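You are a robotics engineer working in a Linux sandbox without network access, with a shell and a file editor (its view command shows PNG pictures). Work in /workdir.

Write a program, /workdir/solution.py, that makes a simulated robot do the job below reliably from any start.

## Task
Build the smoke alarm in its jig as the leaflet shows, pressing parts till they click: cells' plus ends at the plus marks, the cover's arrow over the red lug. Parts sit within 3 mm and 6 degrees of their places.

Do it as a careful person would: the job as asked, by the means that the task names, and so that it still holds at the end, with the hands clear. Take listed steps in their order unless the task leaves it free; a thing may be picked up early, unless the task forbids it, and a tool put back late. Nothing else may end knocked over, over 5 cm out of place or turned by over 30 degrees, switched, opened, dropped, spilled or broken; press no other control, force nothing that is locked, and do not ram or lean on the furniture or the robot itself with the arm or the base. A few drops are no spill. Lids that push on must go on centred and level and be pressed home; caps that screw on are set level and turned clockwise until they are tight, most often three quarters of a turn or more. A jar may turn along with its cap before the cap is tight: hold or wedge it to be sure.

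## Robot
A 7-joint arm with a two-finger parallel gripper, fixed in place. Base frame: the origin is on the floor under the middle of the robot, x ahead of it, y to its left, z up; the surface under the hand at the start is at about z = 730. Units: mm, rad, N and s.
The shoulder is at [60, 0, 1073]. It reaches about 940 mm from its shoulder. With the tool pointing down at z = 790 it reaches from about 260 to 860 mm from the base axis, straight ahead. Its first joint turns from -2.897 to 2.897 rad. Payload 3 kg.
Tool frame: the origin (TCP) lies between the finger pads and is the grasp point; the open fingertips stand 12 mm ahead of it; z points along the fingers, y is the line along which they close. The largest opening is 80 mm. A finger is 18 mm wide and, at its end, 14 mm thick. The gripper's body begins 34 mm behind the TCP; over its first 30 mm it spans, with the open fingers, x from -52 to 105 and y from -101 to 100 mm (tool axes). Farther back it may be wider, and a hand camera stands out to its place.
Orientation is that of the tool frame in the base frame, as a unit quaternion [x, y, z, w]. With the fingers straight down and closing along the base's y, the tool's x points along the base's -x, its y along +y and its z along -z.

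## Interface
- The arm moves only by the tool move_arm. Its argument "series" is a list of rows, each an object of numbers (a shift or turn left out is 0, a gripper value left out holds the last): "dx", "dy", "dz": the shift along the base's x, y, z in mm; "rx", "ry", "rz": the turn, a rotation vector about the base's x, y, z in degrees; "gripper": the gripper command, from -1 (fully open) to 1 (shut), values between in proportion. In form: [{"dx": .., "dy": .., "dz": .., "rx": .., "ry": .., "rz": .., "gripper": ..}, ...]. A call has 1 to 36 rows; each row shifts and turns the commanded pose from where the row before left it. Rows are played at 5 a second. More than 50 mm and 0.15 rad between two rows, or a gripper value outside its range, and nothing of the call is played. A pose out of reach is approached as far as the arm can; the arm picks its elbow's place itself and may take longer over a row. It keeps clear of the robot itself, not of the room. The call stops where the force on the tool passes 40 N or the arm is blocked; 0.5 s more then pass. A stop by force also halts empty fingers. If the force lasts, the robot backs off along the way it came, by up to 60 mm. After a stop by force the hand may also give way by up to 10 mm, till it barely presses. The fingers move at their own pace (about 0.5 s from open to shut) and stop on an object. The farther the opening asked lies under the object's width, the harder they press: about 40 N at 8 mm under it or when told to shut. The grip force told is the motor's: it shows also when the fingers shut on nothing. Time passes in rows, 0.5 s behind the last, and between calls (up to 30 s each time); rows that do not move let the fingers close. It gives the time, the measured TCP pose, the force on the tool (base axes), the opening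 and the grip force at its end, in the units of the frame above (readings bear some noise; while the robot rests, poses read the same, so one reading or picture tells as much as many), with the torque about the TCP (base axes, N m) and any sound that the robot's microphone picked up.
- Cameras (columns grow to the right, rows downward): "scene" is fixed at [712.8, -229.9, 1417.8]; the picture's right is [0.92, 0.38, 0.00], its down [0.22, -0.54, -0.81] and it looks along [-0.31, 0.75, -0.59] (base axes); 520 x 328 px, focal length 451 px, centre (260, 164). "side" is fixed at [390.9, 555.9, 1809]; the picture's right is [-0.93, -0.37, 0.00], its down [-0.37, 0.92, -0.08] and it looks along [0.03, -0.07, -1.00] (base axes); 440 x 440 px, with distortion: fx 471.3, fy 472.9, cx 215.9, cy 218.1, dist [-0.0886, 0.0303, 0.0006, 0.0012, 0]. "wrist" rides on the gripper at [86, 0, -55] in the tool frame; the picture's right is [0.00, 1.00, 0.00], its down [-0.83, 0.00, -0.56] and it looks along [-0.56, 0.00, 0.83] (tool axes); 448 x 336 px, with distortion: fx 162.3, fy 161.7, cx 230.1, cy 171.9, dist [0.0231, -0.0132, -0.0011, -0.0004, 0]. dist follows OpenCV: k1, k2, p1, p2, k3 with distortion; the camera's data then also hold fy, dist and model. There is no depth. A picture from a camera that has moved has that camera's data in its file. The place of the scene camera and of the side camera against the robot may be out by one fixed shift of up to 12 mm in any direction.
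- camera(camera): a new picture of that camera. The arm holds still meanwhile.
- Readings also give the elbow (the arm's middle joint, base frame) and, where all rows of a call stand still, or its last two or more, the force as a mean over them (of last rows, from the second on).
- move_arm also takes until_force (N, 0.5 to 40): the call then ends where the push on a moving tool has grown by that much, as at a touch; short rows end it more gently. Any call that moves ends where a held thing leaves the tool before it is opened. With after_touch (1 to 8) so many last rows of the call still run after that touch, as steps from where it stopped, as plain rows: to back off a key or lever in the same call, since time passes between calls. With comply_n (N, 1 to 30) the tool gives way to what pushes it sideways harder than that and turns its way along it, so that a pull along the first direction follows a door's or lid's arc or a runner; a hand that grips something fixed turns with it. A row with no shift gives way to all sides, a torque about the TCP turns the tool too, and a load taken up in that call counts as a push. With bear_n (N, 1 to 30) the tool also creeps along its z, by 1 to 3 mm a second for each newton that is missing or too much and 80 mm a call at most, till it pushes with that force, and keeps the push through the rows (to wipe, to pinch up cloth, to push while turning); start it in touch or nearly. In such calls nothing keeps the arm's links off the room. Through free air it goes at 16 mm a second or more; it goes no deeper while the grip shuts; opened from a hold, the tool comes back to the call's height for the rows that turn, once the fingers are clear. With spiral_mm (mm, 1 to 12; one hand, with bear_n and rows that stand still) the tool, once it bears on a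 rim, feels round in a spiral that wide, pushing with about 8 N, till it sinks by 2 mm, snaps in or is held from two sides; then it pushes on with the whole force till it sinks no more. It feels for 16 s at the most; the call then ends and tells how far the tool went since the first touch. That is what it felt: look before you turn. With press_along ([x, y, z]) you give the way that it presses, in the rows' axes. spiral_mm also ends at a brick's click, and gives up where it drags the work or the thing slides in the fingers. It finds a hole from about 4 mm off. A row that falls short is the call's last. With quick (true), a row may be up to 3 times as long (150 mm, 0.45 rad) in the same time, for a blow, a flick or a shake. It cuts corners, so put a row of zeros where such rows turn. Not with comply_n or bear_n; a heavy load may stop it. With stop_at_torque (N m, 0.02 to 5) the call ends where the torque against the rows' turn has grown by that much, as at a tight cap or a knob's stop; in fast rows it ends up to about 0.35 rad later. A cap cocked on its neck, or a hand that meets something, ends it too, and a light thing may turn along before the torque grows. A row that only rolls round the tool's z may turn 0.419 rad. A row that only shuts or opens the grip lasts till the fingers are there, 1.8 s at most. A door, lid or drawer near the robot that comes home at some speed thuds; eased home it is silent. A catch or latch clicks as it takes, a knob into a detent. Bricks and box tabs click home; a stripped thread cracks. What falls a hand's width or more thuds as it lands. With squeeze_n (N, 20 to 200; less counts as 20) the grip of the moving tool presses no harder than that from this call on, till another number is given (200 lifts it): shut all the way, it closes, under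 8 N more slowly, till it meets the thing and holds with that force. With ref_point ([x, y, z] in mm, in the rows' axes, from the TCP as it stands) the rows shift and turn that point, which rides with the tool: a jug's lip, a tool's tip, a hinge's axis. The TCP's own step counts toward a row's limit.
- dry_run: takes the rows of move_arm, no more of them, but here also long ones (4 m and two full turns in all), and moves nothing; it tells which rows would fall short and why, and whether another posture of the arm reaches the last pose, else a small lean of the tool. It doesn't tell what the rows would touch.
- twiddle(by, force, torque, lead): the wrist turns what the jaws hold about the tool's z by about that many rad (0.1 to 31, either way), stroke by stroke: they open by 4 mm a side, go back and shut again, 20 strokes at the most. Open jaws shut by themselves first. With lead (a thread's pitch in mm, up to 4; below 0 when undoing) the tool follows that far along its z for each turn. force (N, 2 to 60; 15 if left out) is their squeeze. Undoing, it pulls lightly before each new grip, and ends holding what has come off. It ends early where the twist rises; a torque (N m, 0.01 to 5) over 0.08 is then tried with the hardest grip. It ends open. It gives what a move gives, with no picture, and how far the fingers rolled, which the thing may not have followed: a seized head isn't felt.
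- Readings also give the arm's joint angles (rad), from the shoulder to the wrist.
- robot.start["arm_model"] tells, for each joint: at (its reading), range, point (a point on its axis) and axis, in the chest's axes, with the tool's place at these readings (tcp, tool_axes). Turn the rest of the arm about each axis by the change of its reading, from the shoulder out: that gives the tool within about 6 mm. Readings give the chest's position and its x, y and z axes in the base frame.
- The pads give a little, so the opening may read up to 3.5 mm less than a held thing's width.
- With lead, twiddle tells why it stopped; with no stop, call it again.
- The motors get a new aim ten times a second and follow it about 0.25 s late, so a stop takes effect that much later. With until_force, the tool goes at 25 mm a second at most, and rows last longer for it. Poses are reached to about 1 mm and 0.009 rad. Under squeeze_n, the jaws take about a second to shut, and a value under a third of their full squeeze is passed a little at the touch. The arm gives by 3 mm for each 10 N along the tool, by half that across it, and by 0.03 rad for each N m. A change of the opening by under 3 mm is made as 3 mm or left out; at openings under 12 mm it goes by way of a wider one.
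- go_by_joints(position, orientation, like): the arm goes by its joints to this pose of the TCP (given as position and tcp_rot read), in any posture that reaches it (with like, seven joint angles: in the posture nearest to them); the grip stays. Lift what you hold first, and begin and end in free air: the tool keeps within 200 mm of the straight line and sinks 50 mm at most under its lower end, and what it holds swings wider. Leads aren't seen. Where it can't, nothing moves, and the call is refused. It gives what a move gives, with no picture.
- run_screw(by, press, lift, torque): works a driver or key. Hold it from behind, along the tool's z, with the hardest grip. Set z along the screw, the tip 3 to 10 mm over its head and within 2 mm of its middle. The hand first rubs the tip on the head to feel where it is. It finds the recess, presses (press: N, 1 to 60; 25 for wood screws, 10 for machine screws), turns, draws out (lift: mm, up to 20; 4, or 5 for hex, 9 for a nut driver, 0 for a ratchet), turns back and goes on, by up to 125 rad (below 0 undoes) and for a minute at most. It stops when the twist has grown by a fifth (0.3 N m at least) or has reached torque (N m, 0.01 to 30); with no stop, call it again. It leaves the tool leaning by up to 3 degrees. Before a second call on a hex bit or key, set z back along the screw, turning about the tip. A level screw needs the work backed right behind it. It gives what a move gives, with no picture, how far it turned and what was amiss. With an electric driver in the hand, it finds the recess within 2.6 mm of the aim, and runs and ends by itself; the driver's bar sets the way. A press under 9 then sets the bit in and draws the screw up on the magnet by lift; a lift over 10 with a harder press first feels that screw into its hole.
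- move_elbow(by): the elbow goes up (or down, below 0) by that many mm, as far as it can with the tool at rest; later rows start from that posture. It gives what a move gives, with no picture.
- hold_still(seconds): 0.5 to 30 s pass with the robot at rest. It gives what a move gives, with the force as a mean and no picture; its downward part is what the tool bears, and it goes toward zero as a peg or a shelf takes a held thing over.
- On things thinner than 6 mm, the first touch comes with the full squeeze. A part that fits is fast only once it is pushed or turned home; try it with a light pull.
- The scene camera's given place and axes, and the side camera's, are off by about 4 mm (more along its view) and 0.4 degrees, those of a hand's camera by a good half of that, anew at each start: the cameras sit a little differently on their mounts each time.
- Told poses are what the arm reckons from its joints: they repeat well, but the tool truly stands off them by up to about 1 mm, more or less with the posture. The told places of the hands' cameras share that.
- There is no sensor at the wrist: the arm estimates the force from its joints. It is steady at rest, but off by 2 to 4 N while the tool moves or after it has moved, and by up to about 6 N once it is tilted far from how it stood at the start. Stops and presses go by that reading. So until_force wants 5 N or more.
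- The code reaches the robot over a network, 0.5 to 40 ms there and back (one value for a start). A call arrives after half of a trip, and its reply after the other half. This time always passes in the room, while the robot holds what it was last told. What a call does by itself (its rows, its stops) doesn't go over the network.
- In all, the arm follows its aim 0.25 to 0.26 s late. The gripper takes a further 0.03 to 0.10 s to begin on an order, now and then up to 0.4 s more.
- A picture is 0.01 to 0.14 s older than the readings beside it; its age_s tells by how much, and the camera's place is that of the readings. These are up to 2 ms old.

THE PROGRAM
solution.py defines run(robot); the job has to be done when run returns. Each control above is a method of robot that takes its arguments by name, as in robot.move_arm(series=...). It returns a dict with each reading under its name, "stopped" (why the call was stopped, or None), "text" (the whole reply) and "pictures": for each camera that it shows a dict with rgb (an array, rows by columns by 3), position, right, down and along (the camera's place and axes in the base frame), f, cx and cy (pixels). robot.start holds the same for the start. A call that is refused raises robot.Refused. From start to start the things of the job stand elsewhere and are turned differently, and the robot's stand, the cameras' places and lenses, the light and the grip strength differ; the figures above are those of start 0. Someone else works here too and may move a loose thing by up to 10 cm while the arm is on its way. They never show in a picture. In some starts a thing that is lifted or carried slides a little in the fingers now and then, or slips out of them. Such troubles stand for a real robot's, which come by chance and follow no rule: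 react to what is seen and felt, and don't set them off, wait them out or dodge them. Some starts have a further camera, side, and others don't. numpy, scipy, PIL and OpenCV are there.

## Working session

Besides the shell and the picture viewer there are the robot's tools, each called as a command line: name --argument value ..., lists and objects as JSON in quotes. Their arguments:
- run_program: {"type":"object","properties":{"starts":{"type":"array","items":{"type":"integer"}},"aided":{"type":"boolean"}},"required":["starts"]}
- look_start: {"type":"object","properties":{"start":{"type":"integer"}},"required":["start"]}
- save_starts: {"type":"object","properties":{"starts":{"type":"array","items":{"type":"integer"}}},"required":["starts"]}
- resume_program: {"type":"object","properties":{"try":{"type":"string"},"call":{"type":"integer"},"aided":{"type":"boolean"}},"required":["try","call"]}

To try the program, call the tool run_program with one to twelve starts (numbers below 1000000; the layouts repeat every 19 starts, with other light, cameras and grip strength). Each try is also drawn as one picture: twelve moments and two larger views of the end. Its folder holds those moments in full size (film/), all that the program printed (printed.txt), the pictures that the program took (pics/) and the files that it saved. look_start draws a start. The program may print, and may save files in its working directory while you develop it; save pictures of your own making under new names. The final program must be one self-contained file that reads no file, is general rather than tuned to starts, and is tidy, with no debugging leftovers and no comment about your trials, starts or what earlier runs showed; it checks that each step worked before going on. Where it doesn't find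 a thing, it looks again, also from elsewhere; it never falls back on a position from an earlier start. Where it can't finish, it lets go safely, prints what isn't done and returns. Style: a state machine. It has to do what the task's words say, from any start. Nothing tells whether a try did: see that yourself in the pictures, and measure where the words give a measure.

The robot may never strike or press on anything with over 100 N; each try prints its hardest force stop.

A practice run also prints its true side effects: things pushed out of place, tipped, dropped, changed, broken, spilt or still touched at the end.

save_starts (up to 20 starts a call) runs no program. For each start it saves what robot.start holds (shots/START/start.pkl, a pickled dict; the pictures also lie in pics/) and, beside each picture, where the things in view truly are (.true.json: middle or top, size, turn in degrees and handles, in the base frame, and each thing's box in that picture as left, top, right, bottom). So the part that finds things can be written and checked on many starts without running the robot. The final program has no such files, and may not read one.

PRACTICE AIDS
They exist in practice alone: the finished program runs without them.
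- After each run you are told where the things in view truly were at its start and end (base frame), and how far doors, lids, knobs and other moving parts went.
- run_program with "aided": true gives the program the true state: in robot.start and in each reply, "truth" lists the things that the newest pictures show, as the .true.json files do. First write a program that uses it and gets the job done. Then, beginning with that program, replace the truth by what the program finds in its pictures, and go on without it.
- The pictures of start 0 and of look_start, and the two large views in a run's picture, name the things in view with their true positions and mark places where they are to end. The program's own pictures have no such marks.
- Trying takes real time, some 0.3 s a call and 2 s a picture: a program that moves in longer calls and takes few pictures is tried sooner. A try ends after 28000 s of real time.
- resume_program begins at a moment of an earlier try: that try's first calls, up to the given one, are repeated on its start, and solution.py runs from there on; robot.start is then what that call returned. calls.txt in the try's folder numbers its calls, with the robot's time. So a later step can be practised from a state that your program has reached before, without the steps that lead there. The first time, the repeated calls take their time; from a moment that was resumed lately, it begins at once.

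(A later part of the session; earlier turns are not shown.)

```bash
cd /workdir && wc -l src/*.py && cat src/e_arm.py
```

```text
    61 src/a_base.py
   189 src/b_model.py
   303 src/c_view.py
    65 src/d_kin.py
   120 src/e_arm.py
   112 src/f_room.py
   107 src/g_grips.py
   345 src/h_find.py
   144 src/i_bench.py
    96 src/j_survey.py
   135 src/k_job.py
   446 src/l_machine.py
  2123 total

# ---------------------------------------------------------------- moving the arm

FINGERTIP = 12.2
STIFFNESS = 2.9
ROW_KEYS = ("dx", "dy", "dz", "rx", "ry", "rz")


class Setback(Exception):
    """Something did not go as planned; the step can be tried again."""


def stance(pose):
    """The tool's place, its yaw counted within the wrist's range, and what is left of its attitude."""
    yaw = bearing(pose[:3, 3]) + wrist_turn(pose)
    rest = tool_pose(0, 0, 0, yaw)[:3, :3].T @ pose[:3, :3]
    return np.r_[pose[:3, 3], yaw, np.degrees(Rotation.from_matrix(rest).as_rotvec())]


def from_stance(values):
    pose = tool_pose(*values[:4])
    pose[:3, :3] = pose[:3, :3] @ cv2.Rodrigues(np.radians(values[4:]))[0]
    return pose


def between(start, end, step=35.0, turn=7.5):
    """Poses from just after the start up to the end. They bend round the robot's base,
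    and the wrist turns the way that its joint allows."""
    a, b = stance(start), stance(end)
    count = max(1, math.ceil(norm(b[:3] - a[:3]) / step), math.ceil(norm(b[3:] - a[3:]) / turn))
    nearest = min(NEAR_BASE, norm(a[:2]), norm(b[:2]))
    poses = []
    for k in range(count):
        values = a + (b - a) * (k + 1) / count
        values[:2] *= max(1.0, nearest / norm(values[:2]))
        poses.append(from_stance(values))
    return poses


def through(poses, step=35.0, turn=7.5):
    """The way from the first pose through all the others."""
    return [pose for a, b in zip(poses, poses[1:]) if not np.allclose(a, b, atol=1e-3) for pose in between(a, b, step, turn)]


class Arm:
    """Keeps track of the commanded pose and turns poses into rows."""

    def __init__(self, robot):
        self.robot = robot
        self.kinematics = Kinematics(robot.start)
        self.clicks = 0
        self.take(robot.start)
        self.aim = self.pose

    def take(self, reading):
        self.reading = reading
        self.pose = frame(*reading["position"])
        self.pose[:3, :3] = Rotation.from_quat(reading["tcp_rot"]).as_matrix()
        self.force = np.array(reading.get("mean force", reading["ft_force"]), float)
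        self.width = float(reading["width"])
        self.joints = np.array(reading["joint angles"], float)
        self.stopped = reading["stopped"] or next((key for key in reading if key.startswith("out of reach")), None)
        self.listen(reading)

    def listen(self, reading):
        self.clicks += any(word in str(reading.get("heard")) for word in ("snap", "click"))

    def rows(self, poses):
        return [dict(zip(ROW_KEYS, map(float, np.r_[b[:3, 3] - a[:3, 3], np.degrees(turn_between(a, b))])))
                for a, b in zip([self.aim] + poses, poses)]

    def can_follow(self, *poses):
        path = through([self.aim, *poses], 80.0, 30.0)
        return not path or "would fall short" not in self.robot.dry_run(series=self.rows(path[:36]))

    def play(self, poses, opening=None, rest=0, **options):
        """Goes through the poses, one a row; returns whether all rows were played."""
        rows = self.rows(poses + (poses[-1:] or [self.aim]) * max(rest, not poses))
        if opening is not None:
            rows[0]["gripper"] = float(np.clip(1 - opening / 40, -1, 1))
        for first in range(0, len(rows), 36):
            self.take(self.robot.move_arm(series=rows[first:first + 36], **options))
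            if self.stopped:
                self.aim = self.pose
                if "left the tool" in self.stopped:
                    raise Setback("it slipped out of the fingers")
                return False
        self.aim = poses[-1] if poses else self.aim
        return True

    def move(self, *poses, step=35.0, **options):
        return self.play(through([self.aim, *poses], step), **options)

    def rise(self, height, **options):
        return self.move(shifted(self.aim, z=height), **options)

    def grip(self, opening, **options):
        self.play([], opening, **options)
        self.play([])

    def settle(self, pose, tolerance=0.25, tries=5):
        """Goes to a pose and works off what friction leaves of the way."""
        self.move(pose, rest=1)
        for _ in range(tries):
            error = np.r_[pose[:3, 3] - self.pose[:3, 3], turn_between(self.pose, pose)]
            if self.stopped or norm(error[:2]) < tolerance and norm(error[3:]) < 0.012:
                break
            self.move(nudged(self.aim, 0.6 * error, self.aim[:3, 3]), rest=1)
        return not self.stopped

    def feel_down(self, depth, force=6.0, step=3.0):
        """Lowers the tool until it touches something; returns whether it did."""
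        return not self.move(shifted(self.aim, z=-depth), step=step, until_force=force)

    def repose(self, pose):
        """Goes to a pose in free air by the joints, ending with the elbow upright."""
        joints = self.kinematics.solve(pose)
        self.take(self.robot.go_by_joints(position=pose[:3, 3].tolist(), like=joints.tolist(),
                                          orientation=Rotation.from_matrix(pose[:3, :3]).as_quat().tolist()))
        self.aim = self.pose if self.stopped else pose
```

```bash
cd /workdir && cat src/l_machine.py
```

```text
# ---------------------------------------------------------------- the state machine

SURE = 0.52
MOST_TURNS = 16
IN_SOCKET = 2.7
SEARCH_POSTS = ((0, 0), (-150, 60), (-290, 30), (-290, -150), (-150, -150), (0, -170), (150, -150), (290, -150), (290, 0), (150, 60))
PIPE_TOP, CAPACITOR_TOP = (-40.2, -20.5, 23.2), (46.1, 19.1, 22.3)
HOPS = [polar(radius, angle) for radius, first, pitch in ((0.8, 0, 60), (1.6, 22, 45), (2.4, 0, 36)) for angle in range(first, 360, pitch)]


def is_large(thing):
    return np.ptp(thing.outline, axis=0).max() > 90


class Job:
    """Each state is a method that does its work, checks it, and returns the next state."""

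    def __init__(self, robot):
        self.bench = Bench(robot)
        self.arm = self.bench.arm
        self.todo = list(STEPS_OF_LEAFLET)
        self.offsets = {}
        self.stirred = False
        self.begin_step()

    def begin_step(self):
        self.turns = 0
        self.subject = self.step and self.step.name
        self.plan = self.held = self.proud = None
        self.fresh = self.uncovered = False
        self.clearness = 0.0
        self.tried_spots = []
        self.bench.failed_grips.clear()
        self.arm.clicks = 0

    @property
    def step(self):
        return self.todo[0] if self.todo else None

    @property
    def kind(self):
        return kind_of(self.subject)

    @property
    def seat(self):
        return self.bench.things[self.step.base].pose @ self.step.seat

    def run(self):
        state = self.prepare
        while state:
            try:
                state = state()
            except (Setback, self.bench.robot.Refused) as trouble:
                print(f"{self.subject}: {trouble}")
                self.turns += 1
                state = None if state == self.finish else self.recover if self.turns < MOST_TURNS else self.finish
        for step in self.todo:
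            print(f"not done: {step.name}")

    # ---- finding

    def prepare(self):
        measure_jig(self.bench, spot_jig(self.bench))
        return self.survey

    def survey(self):
        survey(self.bench)
        self.subject, self.fresh = self.step.name, True
        return self.locate

    def locate(self):
        """Looks closely at the part that is to be taken, and at what lies next to it."""
        bench, name = self.bench, self.subject
        self.turns += 1
        if self.turns > MOST_TURNS:
            return self.finish
        if name not in bench.things:
            return self.search if self.fresh else self.survey
        if abs(self.arm.joints[2]) > 0.9:
            bench.untwist()
        if self.stirred:
            self.look_at_work()
        thing = bench.things[name]
        height = max(62, thing.outline[:, 2].max() - bench.table + 30) + 35 * is_large(thing)
        raised = bench.over_jig(thing, 84)
        views = bench.look_at(thing.centre, height, 3 if raised or self.kind in ("shell", "board", "cell") else 2)
        evidence, area = bench.evidence(views, without=[name]), around(thing.centre, 30)
        found = (evidence.find_raised(self.kind, area, bench.work_top, thing.pose) if raised
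                 else evidence.find(self.kind, area, name in bench.handled or unusual(thing), expected=thing.pose))
        if not found or found.score < SURE:
            del bench.things[name]
            return self.locate
        bench.things[name] = found
        if norm(found.centre - thing.centre) > 15:
            return self.locate
        if not self.neighbours_unmoved(views) and not self.fresh:
            return self.survey
        return self.choose

    def neighbours_unmoved(self, views):
        bench = self.bench
        for name in bench.loose:
            thing = bench.things[name]
            near = norm(thing.centre - bench.things[self.subject].centre) < 130
            if name != self.subject and near and any(view.sees(thing.centre) for view in views):
                if bench.evidence(views, without=[name]).resemblance(thing) < 0.25:
                    return False
        return True

    def search(self):
        """Looks for a missing part from low down: on the work first, then all over the table."""
        bench, best = self.bench, None
        for x, y in SEARCH_POSTS:
            point = apply(bench.jig, (x, y, 0))
            point[:2] *= np.clip(norm(point[:2]), NEAR_BASE, 760) / norm(point[:2])
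            evidence, area = bench.evidence(bench.look_at(point, 130, 3)), around(point, 120)
            found = evidence.find(self.kind, area, True) if x or y else evidence.find_raised(self.kind, area, bench.work_top)
            best = best_of((best, found))
            if best and best.score > 0.66:
                break
        if not best or best.score < SURE - 0.1:
            raise Setback("it is nowhere to be seen")
        bench.things[self.subject] = best
        map_clutter(bench)
        return self.locate

    # ---- deciding

    def choose(self):
        """Decides how to take the part, or which neighbour has to make way first."""
        bench, name = self.bench, self.subject
        thing, own = bench.things[name], name == self.step.name
        if own and self.in_seat(thing.pose):
            self.take_as_seated(thing.pose)
            return self.press
        if own:
            for other in bench.loose:
                if other != name and bench.over_jig(bench.things[other], 76):
                    self.subject = other
                    return self.locate

        def plan_without(*names):
            for tray in (TRAY_RIM, TRAY_FLOOR):
                planner = Planner(bench, self.step, (name, *names), tray)
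                plan = own and planner.onward(thing) or planner.shifting(thing)
                if plan:
                    return plan
            return None

        self.plan = plan_without()
        if self.plan:
            return self.pick
        others = sorted((other for other in bench.loose if other != name),
                        key=lambda other: np.linalg.norm(bench.things[other].outline - thing.centre, axis=1).min())[:3]
        for names in [(other,) for other in others] + [others]:
            if names and plan_without(*names):
                self.subject = names[0]
                return self.locate
        raise Setback("there is no room to take it")

    # ---- taking and putting down

    def fit_in_view(self, view, held, leeway, spans=(4, 2.5, 1.5)):
        """Fits the part's pose in the tool's frame to a picture; returns it with its agreement."""
        pose, score = fit([view], MODELS[self.kind], view.tool @ held, leeway, spans, ground_of(self.kind),
                          self.bench.neighbours(view.tool[:3, 3], self.subject), view.tool)
        return inverse(view.tool) @ pose, score

    def holding(self):
        grip = self.plan.grip
        return max(1.5, grip.width - grip.play) < self.arm.width < grip.width + 3

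    def pick(self):
        bench, arm, grip = self.bench, self.arm, self.plan.grip
        thing = bench.things[self.subject]
        tool = thing.pose @ grip.tool
        above = max(12, thing.outline[:, 2].max() + 8 - apply(tool, finger_points(grip.width, grip.opening))[:, 2].min())
        self.fresh = False
        bench.travel(shifted(tool, z=above), grip.opening)
        arm.settle(shifted(tool, z=above))
        if self.has_moved(thing, bench.picture()):
            raise Setback("it has moved")
        arm.feel_down(above, 8, 5)
        if arm.pose[2, 3] > tool[2, 3] + 4:
            bench.failed_grips.append(tool)
            raise Setback("the fingers met something on the way down")
        arm.grip(0)
        if not self.holding():
            raise Setback("the fingers did not close on it")
        bench.handled.add(self.subject)
        self.stirred |= bench.over_jig(thing, 76)
        self.see_hold(thing.pose)
        self.uncovered |= thing.outline[:, 2].max() > resting(self.kind, thing.pose, bench.table).outline[:, 2].max() + 2
        del bench.things[self.subject]
        if not self.lift():
            bench.decoys.append(thing)
            self.held = None
            raise Setback("what the fingers hold does not come loose")
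        return self.insert if self.plan.lean is None else self.park

    def lift(self):
        return self.arm.rise(20, step=5, until_force=16)

    def has_moved(self, thing, view):
        if not view.sees(thing.centre):
            return False
        likeness = self.bench.evidence([view], [self.subject]).resemblance(thing)
        return likeness < 0.3 or likeness < 0.6 and self.fit_in_view(
            view, inverse(view.tool) @ thing.pose, (1, 1, 0, 0, 0, 1), (2.5, 1.5))[1] < 0.25

    def see_hold(self, pose):
        """Sees how the part sits in the fingers, which centre it and may turn it as they close."""
        view = self.bench.picture()
        held = inverse(view.tool) @ pose
        held = shifted(held, y=-(held @ self.plan.grip.tool)[1, 3])
        turns = (0, -3, 3) if is_large(Thing(self.kind, pose)) else (0,)
        fits = [self.fit_in_view(view, frame(yaw=turn) @ held, (0.5, 0.8, 0.7, 1, 1, 2.5)) for turn in turns]
        seen, self.clearness = max(fits, key=lambda pair: pair[1])
        self.held = seen if self.clearness > 0.4 else held

    def follow_slide(self):
        """Checks that the part is still in the fingers, and follows it if it has slid there.
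        Returns whether it was seen."""
        if not self.holding():
            raise Setback("it slipped out of the fingers")
        view = self.bench.picture()
        unmoved = self.fit_in_view(view, self.held, (0.05,) * 6, (1.5,))[1]
        for slide in (0, 4, 8):
            seen, score = self.fit_in_view(view, shifted(self.held, z=slide), (0.2, 0.3, 1.5, 2, 3, 1))
            if score > 0.45 and score > unmoved + 0.2:
                self.held = seen
                return True
            if unmoved > 0.4 * self.clearness:
                return True
        return False

    def park(self):
        """Sets the part down on a free place."""
        bench, arm = self.bench, self.arm
        avoid = self.tried_spots + [(bench.things[name].centre, 90) for name in bench.loose if name == self.step.name]
        tool = Planner(bench, self.step, ()).parking(self.kind, self.held, self.plan, arm.pose[:3, 3], avoid)
        self.tried_spots.append((tool[:3, 3], 40))
        bench.travel(shifted(tool, z=28), load=Thing(self.kind, self.held).outline)
        doubt = 4 if self.follow_slide() and self.turns < MOST_TURNS / 2 else 14

        def height():
            return Thing(self.kind, arm.pose @ self.held).outline[:, 2].min() - bench.table

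        borne = arm.feel_down(height() - 3, 8, 5) or arm.feel_down(13, 5, 1)
        if not self.holding():
            raise Setback("it slipped out of the fingers")
        if not borne or height() > doubt:
            raise Setback("the table was not felt where it was to go")
        bench.things[self.subject] = resting(self.kind, arm.pose @ self.held, bench.table)
        self.release(self.plan.grip.opening)
        self.subject = self.step.name
        return self.locate

    def release(self, opening):
        self.held = None
        self.arm.grip(opening)
        self.bench.go(shifted(self.arm.aim, z=25), step=8)

    # ---- seating

    def insert(self):
        """Brings the part over its seat and lowers it in, feeling round if it lands on a rim."""
        bench, arm, grip = self.bench, self.arm, self.plan.grip
        planner = Planner(bench, self.step, ())
        tool = planner.seating(grip)[1]
        if tool is None:
            raise Setback("there is no room at its seat")
        seat = tool @ inverse(grip.tool)
        tool, load = seat @ inverse(self.held), Thing(self.kind, self.held).outline
        entry = max(CELL_DROP * (self.kind == "cell"), -planner.relief.gap(apply(tool, load), 2))
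        bench.travel(shifted(tool, z=entry + 12), load=load)
        seen = self.follow_slide()
        tool = seat @ inverse(self.held)
        if not seen or tool[2, 2] > -0.99:
            raise Setback("it has slid in the fingers")
        self.stirred, self.proud = True, None
        arm.settle(shifted(tool, z=entry + 3))
        if self.kind == "cell":
            arm.feel_down(arm.aim[2, 3] - tool[2, 3] - CELL_DROP, 6, 2)
        elif not self.lower(tool):
            raise Setback("it does not go into its seat")
        elif self.step.clicks and self.kind != "pipe":
            self.push(21)
        if not self.holding():
            raise Setback("it slipped out of the fingers")
        self.take_as_seated(tool @ self.held)
        if self.kind in ("cover", "cap"):
            self.centre_work()
        self.release(grip.width + RELEASE)
        return self.verify if arm.clicks else self.press

    def take_as_seated(self, pose):
        bench, step = self.bench, self.step
        bench.things[step.name] = Thing(step.kind, pose)
        bench.seated.add(step.name)
        self.offsets[step.name] = inverse(bench.things[step.base].pose) @ pose

    def centre_work(self):
        """Slides the work, which has some play in the jig, to the jig's middle by the part that is held on its axis."""
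        off = self.bench.jig[:2, 3] - (self.arm.pose @ self.held)[:2, 3]
        if norm(off) > 0.8:
            self.arm.settle(shifted(self.arm.pose, *off))
            for name in {"shell", "cover", self.subject}:
                self.offsets[name][:2, 3] = 0

    def lower(self, tool):
        """Lowers a held part until it is in its socket; after a miss it is tried at places around."""
        arm = self.arm
        short = 1.5 if self.kind == "pipe" else -3.0
        for hop in [(0, 0)] + HOPS:
            if any(hop):
                arm.rise(2.5)
                arm.settle(shifted(tool, *hop, arm.aim[2, 3] - tool[2, 3]), tries=3)
            arm.feel_down(arm.aim[2, 3] - tool[2, 3] - short, 6, 2)
            if arm.clicks or arm.pose[2, 3] - tool[2, 3] < IN_SOCKET:
                return True
            if not self.holding():
                break
        return False

    def push(self, force):
        """Presses down until a click is heard or the force is reached, then eases off."""
        arm = self.arm
        for _ in range(14):
            if arm.clicks or arm.force[2] > force - 2:
                break
            if not arm.rise(-float(np.clip((force - arm.force[2]) / STIFFNESS, 1.0, 2.0)), rest=2):
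                break
        arm.move(shifted(arm.aim, z=arm.pose[2, 3] - arm.aim[2, 3]), rest=1)

    def pressing_pose(self):
        """The tool's pose and opening with the fingertips on the seated part's top."""
        bench = self.bench
        thing = bench.things[self.subject]
        relief = bench.relief([self.subject])
        if self.kind == "pipe":
            pipe, capacitor = apply(bench.things["board"].pose, (PIPE_TOP, CAPACITOR_TOP))
            roll = math.degrees(math.asin((pipe[2] + 1.2 - capacitor[2]) / norm(pipe - capacitor)))
            middle = (pipe + capacitor) / 2 + (0, 0, 0.6 + FINGERTIP)
            tools = [tool_pose(*middle, heading(pipe - capacitor) - side * 90) @ frame(roll=-side * roll) for side in (1, -1)]
            return min(tools, key=strain), 80
        opening = 32 if self.kind == "screen" else 0
        top = (*thing.centre[:2], thing.outline[:, 2].max() + FINGERTIP)
        tools = [tool_pose(*top, heading(bench.jig[:3, 0]) + turn) for turn in range(0, 360, 30)]
        return min((tool for tool in tools if bench.reaches(tool)),
                   key=lambda tool: (-min(relief.room(shifted(tool, z=-1), opening, opening), 4), strain(tool))), opening

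    def press(self):
        """Feels the part's top with the fingertips and presses it home."""
        bench, arm = self.bench, self.arm
        if self.kind in ("shell", "board"):
            return self.verify
        tool, opening = self.pressing_pose()
        bench.travel(shifted(tool, z=30), opening)
        arm.settle(shifted(tool, z=10), 0.5)
        arm.feel_down(14, 6, 2)
        self.stirred = True
        if -2.5 < arm.pose[2, 3] - tool[2, 3] < 4.5:
            self.push(38 if self.step.clicks else 20)
        self.proud = arm.pose[2, 3] - tool[2, 3]
        bench.go(shifted(arm.aim, z=25), step=8)
        return self.verify

    def in_seat(self, pose):
        """Whether the step's part lies in its seat, at least ready to be pressed home."""
        kind, seat = self.step.kind, self.seat
        thing = Thing(kind, pose)
        off = thing.centre - Thing(kind, seat).centre
        lean = math.degrees(math.acos(np.clip(pose[:3, 2] @ seat[:3, 2], -1, 1)))
        turn = 0 if kind in ROUND + ("cell",) else wrap(heading(pose[:3, 0]) - heading(seat[:3, 0]))
        turn = wrap(2 * turn) / 2 if kind in TWO_WAY else turn
        level = off[2] < 1.5 and lean < 1.3 if kind in ("shell", "board") else off[2] < 4 and lean < 5
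        return level and norm(off[:2]) < 2.5 and abs(turn) < 5

    def verify(self):
        """Looks at the work: the part must have clicked, or lie in its seat if it is of a kind that does not click."""
        bench, step = self.bench, self.step
        views = self.look_at_work()
        thing = bench.things[step.name]
        seen, score = fit(views, thing.solids, thing.pose, (2, 2, 1.5, 2, 2, 3), ground=ground_of(step.kind),
                          others=bench.neighbours(thing.centre, step.name))
        in_place = score > 0.35 and self.in_seat(seen) and (self.proud is None or abs(self.proud) < 2.5)
        if self.arm.clicks if step.clicks else in_place:
            print(f"{step.name}: seated")
            self.todo.pop(0)
            uncovered = self.uncovered
            self.begin_step()
            return self.finish if not self.todo else self.survey if uncovered else self.locate
        self.turns += 2
        if in_place and self.turns < MOST_TURNS:
            return self.press
        print(f"{step.name}: it is not in its seat")
        bench.seated.remove(step.name)
        bench.things[step.name] = Thing(step.kind, seen)
        return self.locate

    def look_at_work(self):
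        """Takes pictures of the work, and follows the small shifts of the parts that carry others."""
        bench = self.bench
        views = bench.look_at(bench.jig[:3, 3], bench.work_top - bench.table + 45)
        bases = {step.base for step in self.todo}
        for step in STEPS_OF_LEAFLET:
            if step.name in bench.seated:
                base = bench.things[step.base].pose
                pose = base @ self.offsets[step.name]
                if step.name in bases:
                    seen, score = fit(views, MODELS[step.kind], pose, (1.5, 1.5, 0, 0, 0, 2), (3, 2, 1.5),
                                      others=bench.neighbours(pose[:3, 3], step.name))
                    pose = seen if score > 0.45 else pose
                self.offsets[step.name] = inverse(base) @ pose
                bench.things[step.name] = Thing(step.kind, pose)
        self.stirred = False
        return views

    # ---- after trouble, and at the end

    def recover(self):
        """Gets the hand free and empty, and starts the step afresh."""
        arm = self.arm
        if "jig" not in self.bench.things:
            arm.rise(max(0.0, SCAN_HEIGHT - arm.aim[2, 3]))
            return self.prepare
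        if self.held is not None and self.holding() and self.lift():
            self.plan.lean = self.plan.lean or 0.0
            return self.park
        self.release(min(80.0, arm.width + RELEASE))
        return self.verify if self.step.name in self.bench.seated else self.survey

    def finish(self):
        """Lets go of anything still held, where it is borne, and takes the hand away."""
        arm = self.arm
        if self.held is not None and self.holding():
            arm.feel_down(arm.aim[2, 3] - self.bench.table, 6, 5)
            arm.grip(min(80.0, arm.width + RELEASE))
        arm.rise(max(0.0, 950 - arm.aim[2, 3]), step=15)
        return None


def run(robot):
    Job(robot).run()
```

```bash
cd /workdir && cat src/a_base.py src/g_grips.py src/i_bench.py src/j_survey.py
```

```text
import itertools
import math
from dataclasses import dataclass, replace
from functools import cached_property, lru_cache

import cv2
import numpy as np
from scipy import ndimage
from scipy.spatial.transform import Rotation


# ---------------------------------------------------------------- frames

def frame(x=0.0, y=0.0, z=0.0, yaw=0.0, pitch=0.0, roll=0.0):
    """A 4x4 pose; the angles are in degrees, about z, then the new y, then the new x."""
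    a, b, c = math.radians(yaw), math.radians(pitch), math.radians(roll)
    ca, sa, cb, sb, cc, sc = math.cos(a), math.sin(a), math.cos(b), math.sin(b), math.cos(c), math.sin(c)
    return np.array([[ca * cb, ca * sb * sc - sa * cc, ca * sb * cc + sa * sc, x],
                     [sa * cb, sa * sb * sc + ca * cc, sa * sb * cc - ca * sc, y],
                     [-sb, cb * sc, cb * cc, z],
                     [0.0, 0.0, 0.0, 1.0]])


def inverse(pose):
    return np.linalg.inv(pose)


def apply(pose, points):
    return np.asarray(points, float) @ pose[:3, :3].T + pose[:3, 3]


def shifted(pose, x=0.0, y=0.0, z=0.0):
    """The pose moved along the outer frame's axes."""
    return frame(x, y, z) @ pose


def nudged(pose, twist, about):
    """The pose moved by twist[:3] and turned by the rotation vector twist[3:] about a point."""
    turn = cv2.Rodrigues(np.asarray(twist[3:], float))[0]
    out = np.eye(4)
    out[:3, :3] = turn @ pose[:3, :3]
    out[:3, 3] = turn @ (pose[:3, 3] - about) + about + twist[:3]
    return out


def turn_between(start, end):
    """Rotation vector that takes the axes of one pose to those of another."""
    return Rotation.from_matrix(end[:3, :3] @ start[:3, :3].T).as_rotvec()


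def norm(vector):
    return float(np.linalg.norm(vector))


def heading(vector):
    return math.degrees(math.atan2(vector[1], vector[0]))


def wrap(degrees):
    return (degrees + 180.0) % 360.0 - 180.0


# ---------------------------------------------------------------- ways to hold the parts

@dataclass
class Grip:
    """The tool's pose in a part's frame, the part's width there, the opening to come and go with,
    and how much further the fingers may close."""
    tool: np.ndarray
    width: float
    opening: float
    play: float = 5.0


def from_above(width, tips, yaws=range(0, 360, 15), at=(0.0, 0.0), slack=9.0):
    return [Grip(tool_pose(*at, tips + FINGERTIP, yaw), width, width + slack) for yaw in yaws]


CELL_FLAT = frame(pitch=90)

GRIPS = {
    "shell": [grip for a in (30, 150, 210, 330) for grip in from_above(3.0, 7.0, (a - 90, a + 90), polar(68.1, a))],
    "board": from_above(12.6, 8.0, at=(46.1, 19.1)),
    "chamber": from_above(39.3, 2.0),
    "emitter": from_above(11.6, 8.0, (0, 180)),
    "receiver": from_above(11.6, 8.0, (0, 180)),
    "pipe": from_above(11.3, 8.0),
    "radio": from_above(12.6, 7.5, (90, 270)),
    "horn": from_above(24.5, 7.0),
    "screen": from_above(44.6, 13.0),
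    "lid": from_above(44.6, 6.3),
    "cell": [replace(grip, tool=inverse(CELL_FLAT) @ grip.tool) for grip in from_above(50.0, -1.5, (90, 270), (0.6, 0))],
    "cover": from_above(53.2, 31.5, [yaw for yaw in range(0, 360, 15) if abs(wrap(2 * (yaw - 66))) > 70]),
    "cap": from_above(15.0, 17.5),
    "button": from_above(16.2, 6.8),
}

ROUND = ("pipe", "horn", "screen", "lid", "cap", "button")
TWO_WAY = ("emitter", "receiver", "radio")
BOX_SIDE_LEAN, CAMERA_SIDE_LEAN = 50.0, -33.0


def level_cell(pose):
    """The same cell, spun about its axis so that its x points down."""
    axis = pose[:3, 2]
    return frame(*pose[:3, 3], heading(axis), math.degrees(math.acos(np.clip(axis[2], -1, 1))))


def right_way_up(thing):
    return abs(thing.pose[2, 2]) < 0.6 if thing.kind == "cell" else thing.pose[2, 2] > 0.85


def extent(thing, yaw):
    """The least and the greatest coordinates of a thing in level axes turned by yaw."""
    points = apply(frame(yaw=-yaw), thing.outline)
    return points.min(0), points.max(0)


def side_headings(thing):
    """Directions along which a thing that is not upright can be turned a quarter: its top, if that lies level."""
    if abs(thing.pose[2, 2]) < 0.7:
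        return [heading(thing.pose[:3, 2])]
    return [heading(thing.pose[:3, 0]) + turn for turn in range(0, 360, 90 if thing.kind in TWO_WAY else 30)]


def turning_grips(thing, table):
    """Leaning grips on a lying thing, each with the opposite lean that brings its top up."""
    for top in side_headings(thing):
        low, high = extent(thing, top)
        middle = (low + high) / 2
        for lean, other in ((BOX_SIDE_LEAN, CAMERA_SIDE_LEAN), (CAMERA_SIDE_LEAN, BOX_SIDE_LEAN)):
            place = apply(frame(yaw=top), (max(low[0] + 16.2, middle[0]), middle[1], max(table + 15.8, middle[2] + 1)))
            tool = tool_pose(*place, top if lean > 0 else top + 180, lean)
            yield Grip(inverse(thing.pose) @ tool, high[1] - low[1], high[1] - low[1] + 9), other


def upright_grips(thing, table, skew):
    """Grips from above, square to a thing or askew by some degrees."""
    if right_way_up(thing) and not skew:
        yield from GRIPS[thing.kind]
    if right_way_up(thing) and not skew and thing.kind != "cell":
        return
    for turn in {quarter + side * skew for quarter in (0, 90, 180, 270) for side in (-1, 1)}:
        yaw = side_headings(thing)[0] + turn
        low, high = extent(thing, yaw)
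        width, middle = high[1] - low[1], (low + high) / 2
        for along, tips in itertools.product((0, -6, 6), (-5, -1.5)) if width < 68 else ():
            place = apply(frame(yaw=yaw), (middle[0] + along, middle[1], max(table + 1.5, middle[2] + tips) + FINGERTIP))
            yield Grip(inverse(thing.pose) @ tool_pose(*place, yaw), width, width + 7, width - 4)


def shifting_grips(thing, table, lean, skew):
    """Grips, with the tool upright or leaning, by which a thing can be moved as it lies."""
    sink = FINGERTIP * (math.cos(math.radians(lean)) - 1) + 9 * abs(math.sin(math.radians(lean)))
    for grip in upright_grips(thing, table, skew):
        yield replace(grip, tool=grip.tool @ frame(z=-sink, pitch=lean))


def resting(kind, pose, table):
    """The thing as it comes to lie on the table: on the face that is nearest to being down."""
    up = pose[2, :3]
    if kind not in TWO_WAY and abs(up[2]) < 0.7:
        flat = np.array([up[0], up[1], 0.0]) / norm(up[:2])
    else:
        flat = np.where(np.abs(up) == np.abs(up).max(), np.sign(up), 0.0)
    thing = Thing(kind, pose)
    thing = Thing(kind, nudged(pose, np.r_[0, 0, 0, np.cross(pose[:3, :3] @ flat, (0, 0, 1))], thing.centre))
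    return Thing(kind, shifted(thing.pose, z=table - thing.outline[:, 2].min()))

# ---------------------------------------------------------------- the workplace

TRAY_RIM, TRAY_FLOOR = 11.0, 0.5
CRUISING = 50.0


class Bench:
    """Knows what lies where, and moves the hand among it."""

    def __init__(self, robot):
        self.robot = robot
        self.arm = Arm(robot)
        self.mount = CAMERA_MOUNT
        self.things = {}
        self.seated = set()
        self.handled = set()
        self.decoys = []
        self.failed_grips = []
        self.overview = []
        self.clutter = []
        self.trays = {}
        self.bare = np.zeros((0, 2))

    @property
    def jig(self):
        return self.things["jig"].pose

    @property
    def table(self):
        return self.jig[2, 3]

    @property
    def top(self):
        return Area(self.jig, TABLE_X, TABLE_Y)

    @property
    def loose(self):
        return [name for name in self.things if name not in self.seated and name not in ("jig", "leaflet")]

    @property
    def work_top(self):
        return max(self.things[name].outline[:, 2].max() for name in self.seated | {"jig"})

    def over_jig(self, thing, radius):
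        return np.linalg.norm(thing.outline[:, :2] - self.jig[:2, 3], axis=1).min() < radius

    def relief(self, without=(), tray=TRAY_RIM):
        patches = [thing.patch for name, thing in self.things.items() if name not in without]
        return Relief(patches + self.clutter + self.trays.get(tray, []), self.table)

    def evidence(self, views, without=()):
        evidence = Evidence(views, self.table, self.decoys)
        evidence.ignore(FLOOR, self.jig)
        for name, thing in self.things.items():
            if name not in without:
                evidence.claim(thing, supports=name == "jig" or name in self.seated)
        return evidence

    def neighbours(self, point, without=None, radius=130):
        return [(thing.solids, thing.pose) for name, thing in self.things.items()
                if name not in (without, "leaflet") and norm(thing.centre - point) < radius]

    def picture(self):
        reading = self.robot.camera(camera="wrist")
        self.arm.listen(reading)
        return View(reading["pictures"]["wrist"], self.arm.width, self.mount)

    def reaches(self, tool):
        return self.arm.kinematics.reaches(tool) and self.arm.kinematics.reaches(shifted(tool, z=35))

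    def route(self, goal, opening, load):
        """Waypoints up, across and down to the goal: as low as the things on the way allow,
        and round the leaflet if need be."""
        start, relief = self.arm.aim, self.relief()
        hanging = np.vstack([finger_points(0, round(max(opening or 0, self.arm.width)))[::3], load])
        lowest = max(start[2, 3], goal[2, 3], self.table + CRUISING + hanging[:, 2].max() - 1)
        for height in lowest + np.arange(0, 200, 10):
            ends = [shifted(pose, z=height - pose[2, 3]) for pose in (start, goal)]
            upright = [tool_pose(*stance(pose)[:4]) for pose in ends]
            for retreat in (0, 50, 110):
                aside = [shifted(pose, *(-retreat * self.jig[:3, 1])) for pose in upright]
                if retreat and min(norm(pose[:2, 3]) for pose in aside) < NEAR_BASE - 20:
                    aside = [a if norm(a[:2, 3]) > NEAR_BASE - 20 else b for a, b in zip(aside, upright)]
                way = [ends[0], upright[0], *aside, upright[1], ends[1]]
                if all(relief.passes(apply(pose, HAND_BODY), apply(pose, hanging)) for pose in through(way, 12, 6)):
                    return way + [goal]
        raise Setback("no free way for the hand")

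    def travel(self, goal, opening=None, load=np.zeros((0, 3))):
        way = self.route(goal, opening, load)
        if opening is not None and abs(opening - self.arm.width) > 2 and way[0][2, 3] > self.arm.aim[2, 3] + 1:
            self.go(way[0])
        self.go(*way, opening=opening, rest=1)

    def go(self, *poses, **options):
        if not self.arm.move(*poses, **options):
            raise Setback(f"the arm stopped: {self.arm.stopped}")

    def untwist(self):
        """Brings the elbow upright again, high over the front of the jig."""
        perch = apply(self.jig, (0, -40, 160))
        perch[:2] *= max(1.0, 480 / norm(perch[:2]))
        pose = tool_pose(*perch, bearing(perch) + 45)
        self.travel(pose)
        self.arm.repose(pose)

    def viewpoint(self, point, yaw, height, relief):
        """A pose with the camera nearly over a point, as low as there is room for; None if there is none."""
        for extras in ((0, 15, 35), (60, 100)):
            for beyond, extra in itertools.product((45, 10, 80), extras):
                tool = tool_pose(*(point[:2] + polar(beyond, yaw)), self.table + height + extra, yaw)
                if (norm(tool[:2, 3]) > NEAR_BASE - 15 and relief.passes(apply(tool, HAND_BODY), apply(tool, finger_points(0, 40)))
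                        and self.arm.kinematics.reaches(tool)):
                    return tool
        return None

    def look_at(self, point, height, count=2):
        """Close pictures of a point, as low as may be and from directions well apart."""
        relief = self.relief()
        tools = {turn: self.viewpoint(point, bearing(point) + turn, height, relief) for turn in range(-90, 181, 30)}
        turns = [turn for turn in tools if tools[turn] is not None]
        if not turns:
            raise Setback("no room for the camera")
        now = wrist_turn(self.arm.aim)

        def cost(choice):
            apart = min((abs(wrap(a - b)) for a, b in itertools.combinations(choice, 2)), default=0)
            travel = choice[-1] - choice[0] + min(abs(now - choice[0]), abs(now - choice[-1]))
            return sum(tools[turn][2, 3] for turn in choice) + 0.1 * travel - min(apart, 120)

        choice = min(itertools.combinations(turns, min(count, len(turns))), key=cost)
        views = []
        for turn in choice if abs(now - choice[0]) < abs(now - choice[-1]) else choice[::-1]:
            self.travel(tools[turn], 40)
            views.append(self.picture())
        return views

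    def spots(self, near, relief):
        """Bare places on the table with room around them, the nearest first."""
        ring = np.array([(*polar(r, a), self.table + 1) for r in (0, 12, 24) for a in range(0, 360, 20)])
        order = np.argsort(np.linalg.norm(self.bare - near[:2], axis=1))
        return (spot for spot in self.bare[order]
                if NEAR_BASE < norm(spot) < 760 and relief.gap(ring + (*spot, 0), -1) > 0)

# ---------------------------------------------------------------- getting to know the workplace

TABLE_ABOUT = 730.0
SCAN_HEIGHT = 1100.0
CALIBRATION_POSTS = ((70, -40, 150, 0), (0, 0, 85, -80), (0, 0, 85, 10), (0, 0, 85, 100), (0, 0, 85, 190), (-70, -40, 170, 100))
SURVEY_POSTS = ([(x, -90, 90) for x in (-250, -85, 85, 250)] + [(x, -40, 180) for x in (290, 120, -50, -220)])
LARGEST_FIRST = ("cover", "shell", "board", "cap", "chamber", "lid", "screen", "horn", "first cell", "second cell",
                 "radio", "emitter", "receiver", "pipe", "button")


def kind_of(name):
    return name.split()[-1]


def spot_jig(bench):
    """Looks round from high up, from one station after another, until the jig is seen."""
    here = bench.arm.pose[:2, 3]
    for station in [here] + [polar(520, bearing(here) + swing) for swing in (-45, 45, -90, 0)]:
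        for turn in (0, 150, -90):
            bench.go(tool_pose(*station, SCAN_HEIGHT, bearing(station) + turn), opening=80, rest=1)
            jig = Evidence([bench.picture()], TABLE_ABOUT).find("jig", around((0, 0, 0), 930))
            if jig and jig.score > 0.55:
                return jig
    raise Setback("the jig is nowhere to be seen")


def free_spot_on_jig(view, jig):
    """A place on the jig's plate with nothing lying near it."""
    def bareness(at):
        ring = [[(*np.add(at, polar(r, a)), JIG_TOP) for a in range(0, 360, 20)] for r in range(0, 31, 6)]
        return view.sample(view.project(apply(jig, ring)), view.likeness("navy")).mean() - norm(at) / 1000
    return apply(jig, (*max([(0, 0)] + [polar(35, a) for a in range(0, 360, 45)], key=bareness), JIG_TOP))


def measure_jig(bench, guess):
    """Finds the jig's exact place, its height by touch, and how the wrist camera sits."""
    arm, at = bench.arm, guess.pose[:2, 3]
    bench.go(tool_pose(*at, SCAN_HEIGHT, bearing(at)), tool_pose(*at, 1000, bearing(at)), rest=1)
    overview = bench.picture()
    seen = Evidence([overview], TABLE_ABOUT).find("jig", around((*at, 0), 120))
    if not seen or seen.score < 0.5:
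        raise Setback("the jig is not where it seemed to be")
    jig = fit([overview], JIG, seen.pose, (5, 5, 15, 0, 0, 3))[0]
    views = []
    for x, y, height, turn in CALIBRATION_POSTS:
        bench.go(tool_pose(*apply(jig, (x, y, height)), bearing(at) + turn), rest=1)
        views.append(bench.picture())
    spot = free_spot_on_jig(views[-1], jig)
    bench.go(*(tool_pose(*spot[:2], spot[2] + height, bearing(at) + 90) for height in (100, 30)), opening=0, rest=1)
    touched = arm.feel_down(40)
    table = arm.pose[2, 3] - FINGERTIP - JIG_TOP
    arm.rise(90)
    if not touched:
        raise Setback("the jig's plate was not felt")
    bench.mount, jig, score = calibrate(views, shifted(jig, z=table - jig[2, 3]))
    if score < 0.5:
        raise Setback("the jig's pictures do not agree")
    bench.things["jig"] = Thing("jig", jig)


def survey_views(bench):
    """Pictures of the whole table from two directions."""
    views = []
    for x, y, turn in SURVEY_POSTS:
        place = apply(bench.jig, (x, y, 210))
        place[:2] *= np.clip(norm(place[:2]), NEAR_BASE + 20, 780) / norm(place[:2])
        tool = tool_pose(*place, heading(bench.jig[:3, 0]) + turn, 10)
        bench.go(shifted(bench.arm.aim, z=max(0.0, place[2] - bench.arm.aim[2, 3])), tool, opening=80, rest=1)
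        views.append(bench.picture())
    return views


def survey(bench):
    """Finds all loose parts, the clearest first, and the leaflet."""
    bench.overview = survey_views(bench)
    earlier = {name: bench.things.pop(name).pose for name in bench.loose}
    evidence = bench.evidence(bench.overview, without=["leaflet"])
    bench.things["leaflet"] = evidence.find_leaflet(bench.jig)
    evidence.claim(bench.things["leaflet"])
    for least, name in itertools.product((0.5, 0.3), LARGEST_FIRST):
        if name not in bench.things:
            found = evidence.find(kind_of(name), bench.top, name in bench.handled, expected=earlier.get(name))
            if found and found.score > least:
                bench.things[name] = found
                evidence.claim(found)
    map_clutter(bench)


def map_clutter(bench):
    """Maps whatever else the survey's pictures show on the table, and where the table is bare."""
    evidence = bench.evidence(bench.overview)
    corner, heights, trays = evidence.clutter(bench.top)
    bench.bare = evidence.bare_places(bench.top)
    bench.clutter = [height_patch(corner, heights)]
    bench.trays = {height: [height_patch(corner, trays * (bench.table + height))] for height in (TRAY_RIM, TRAY_FLOOR)}
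```

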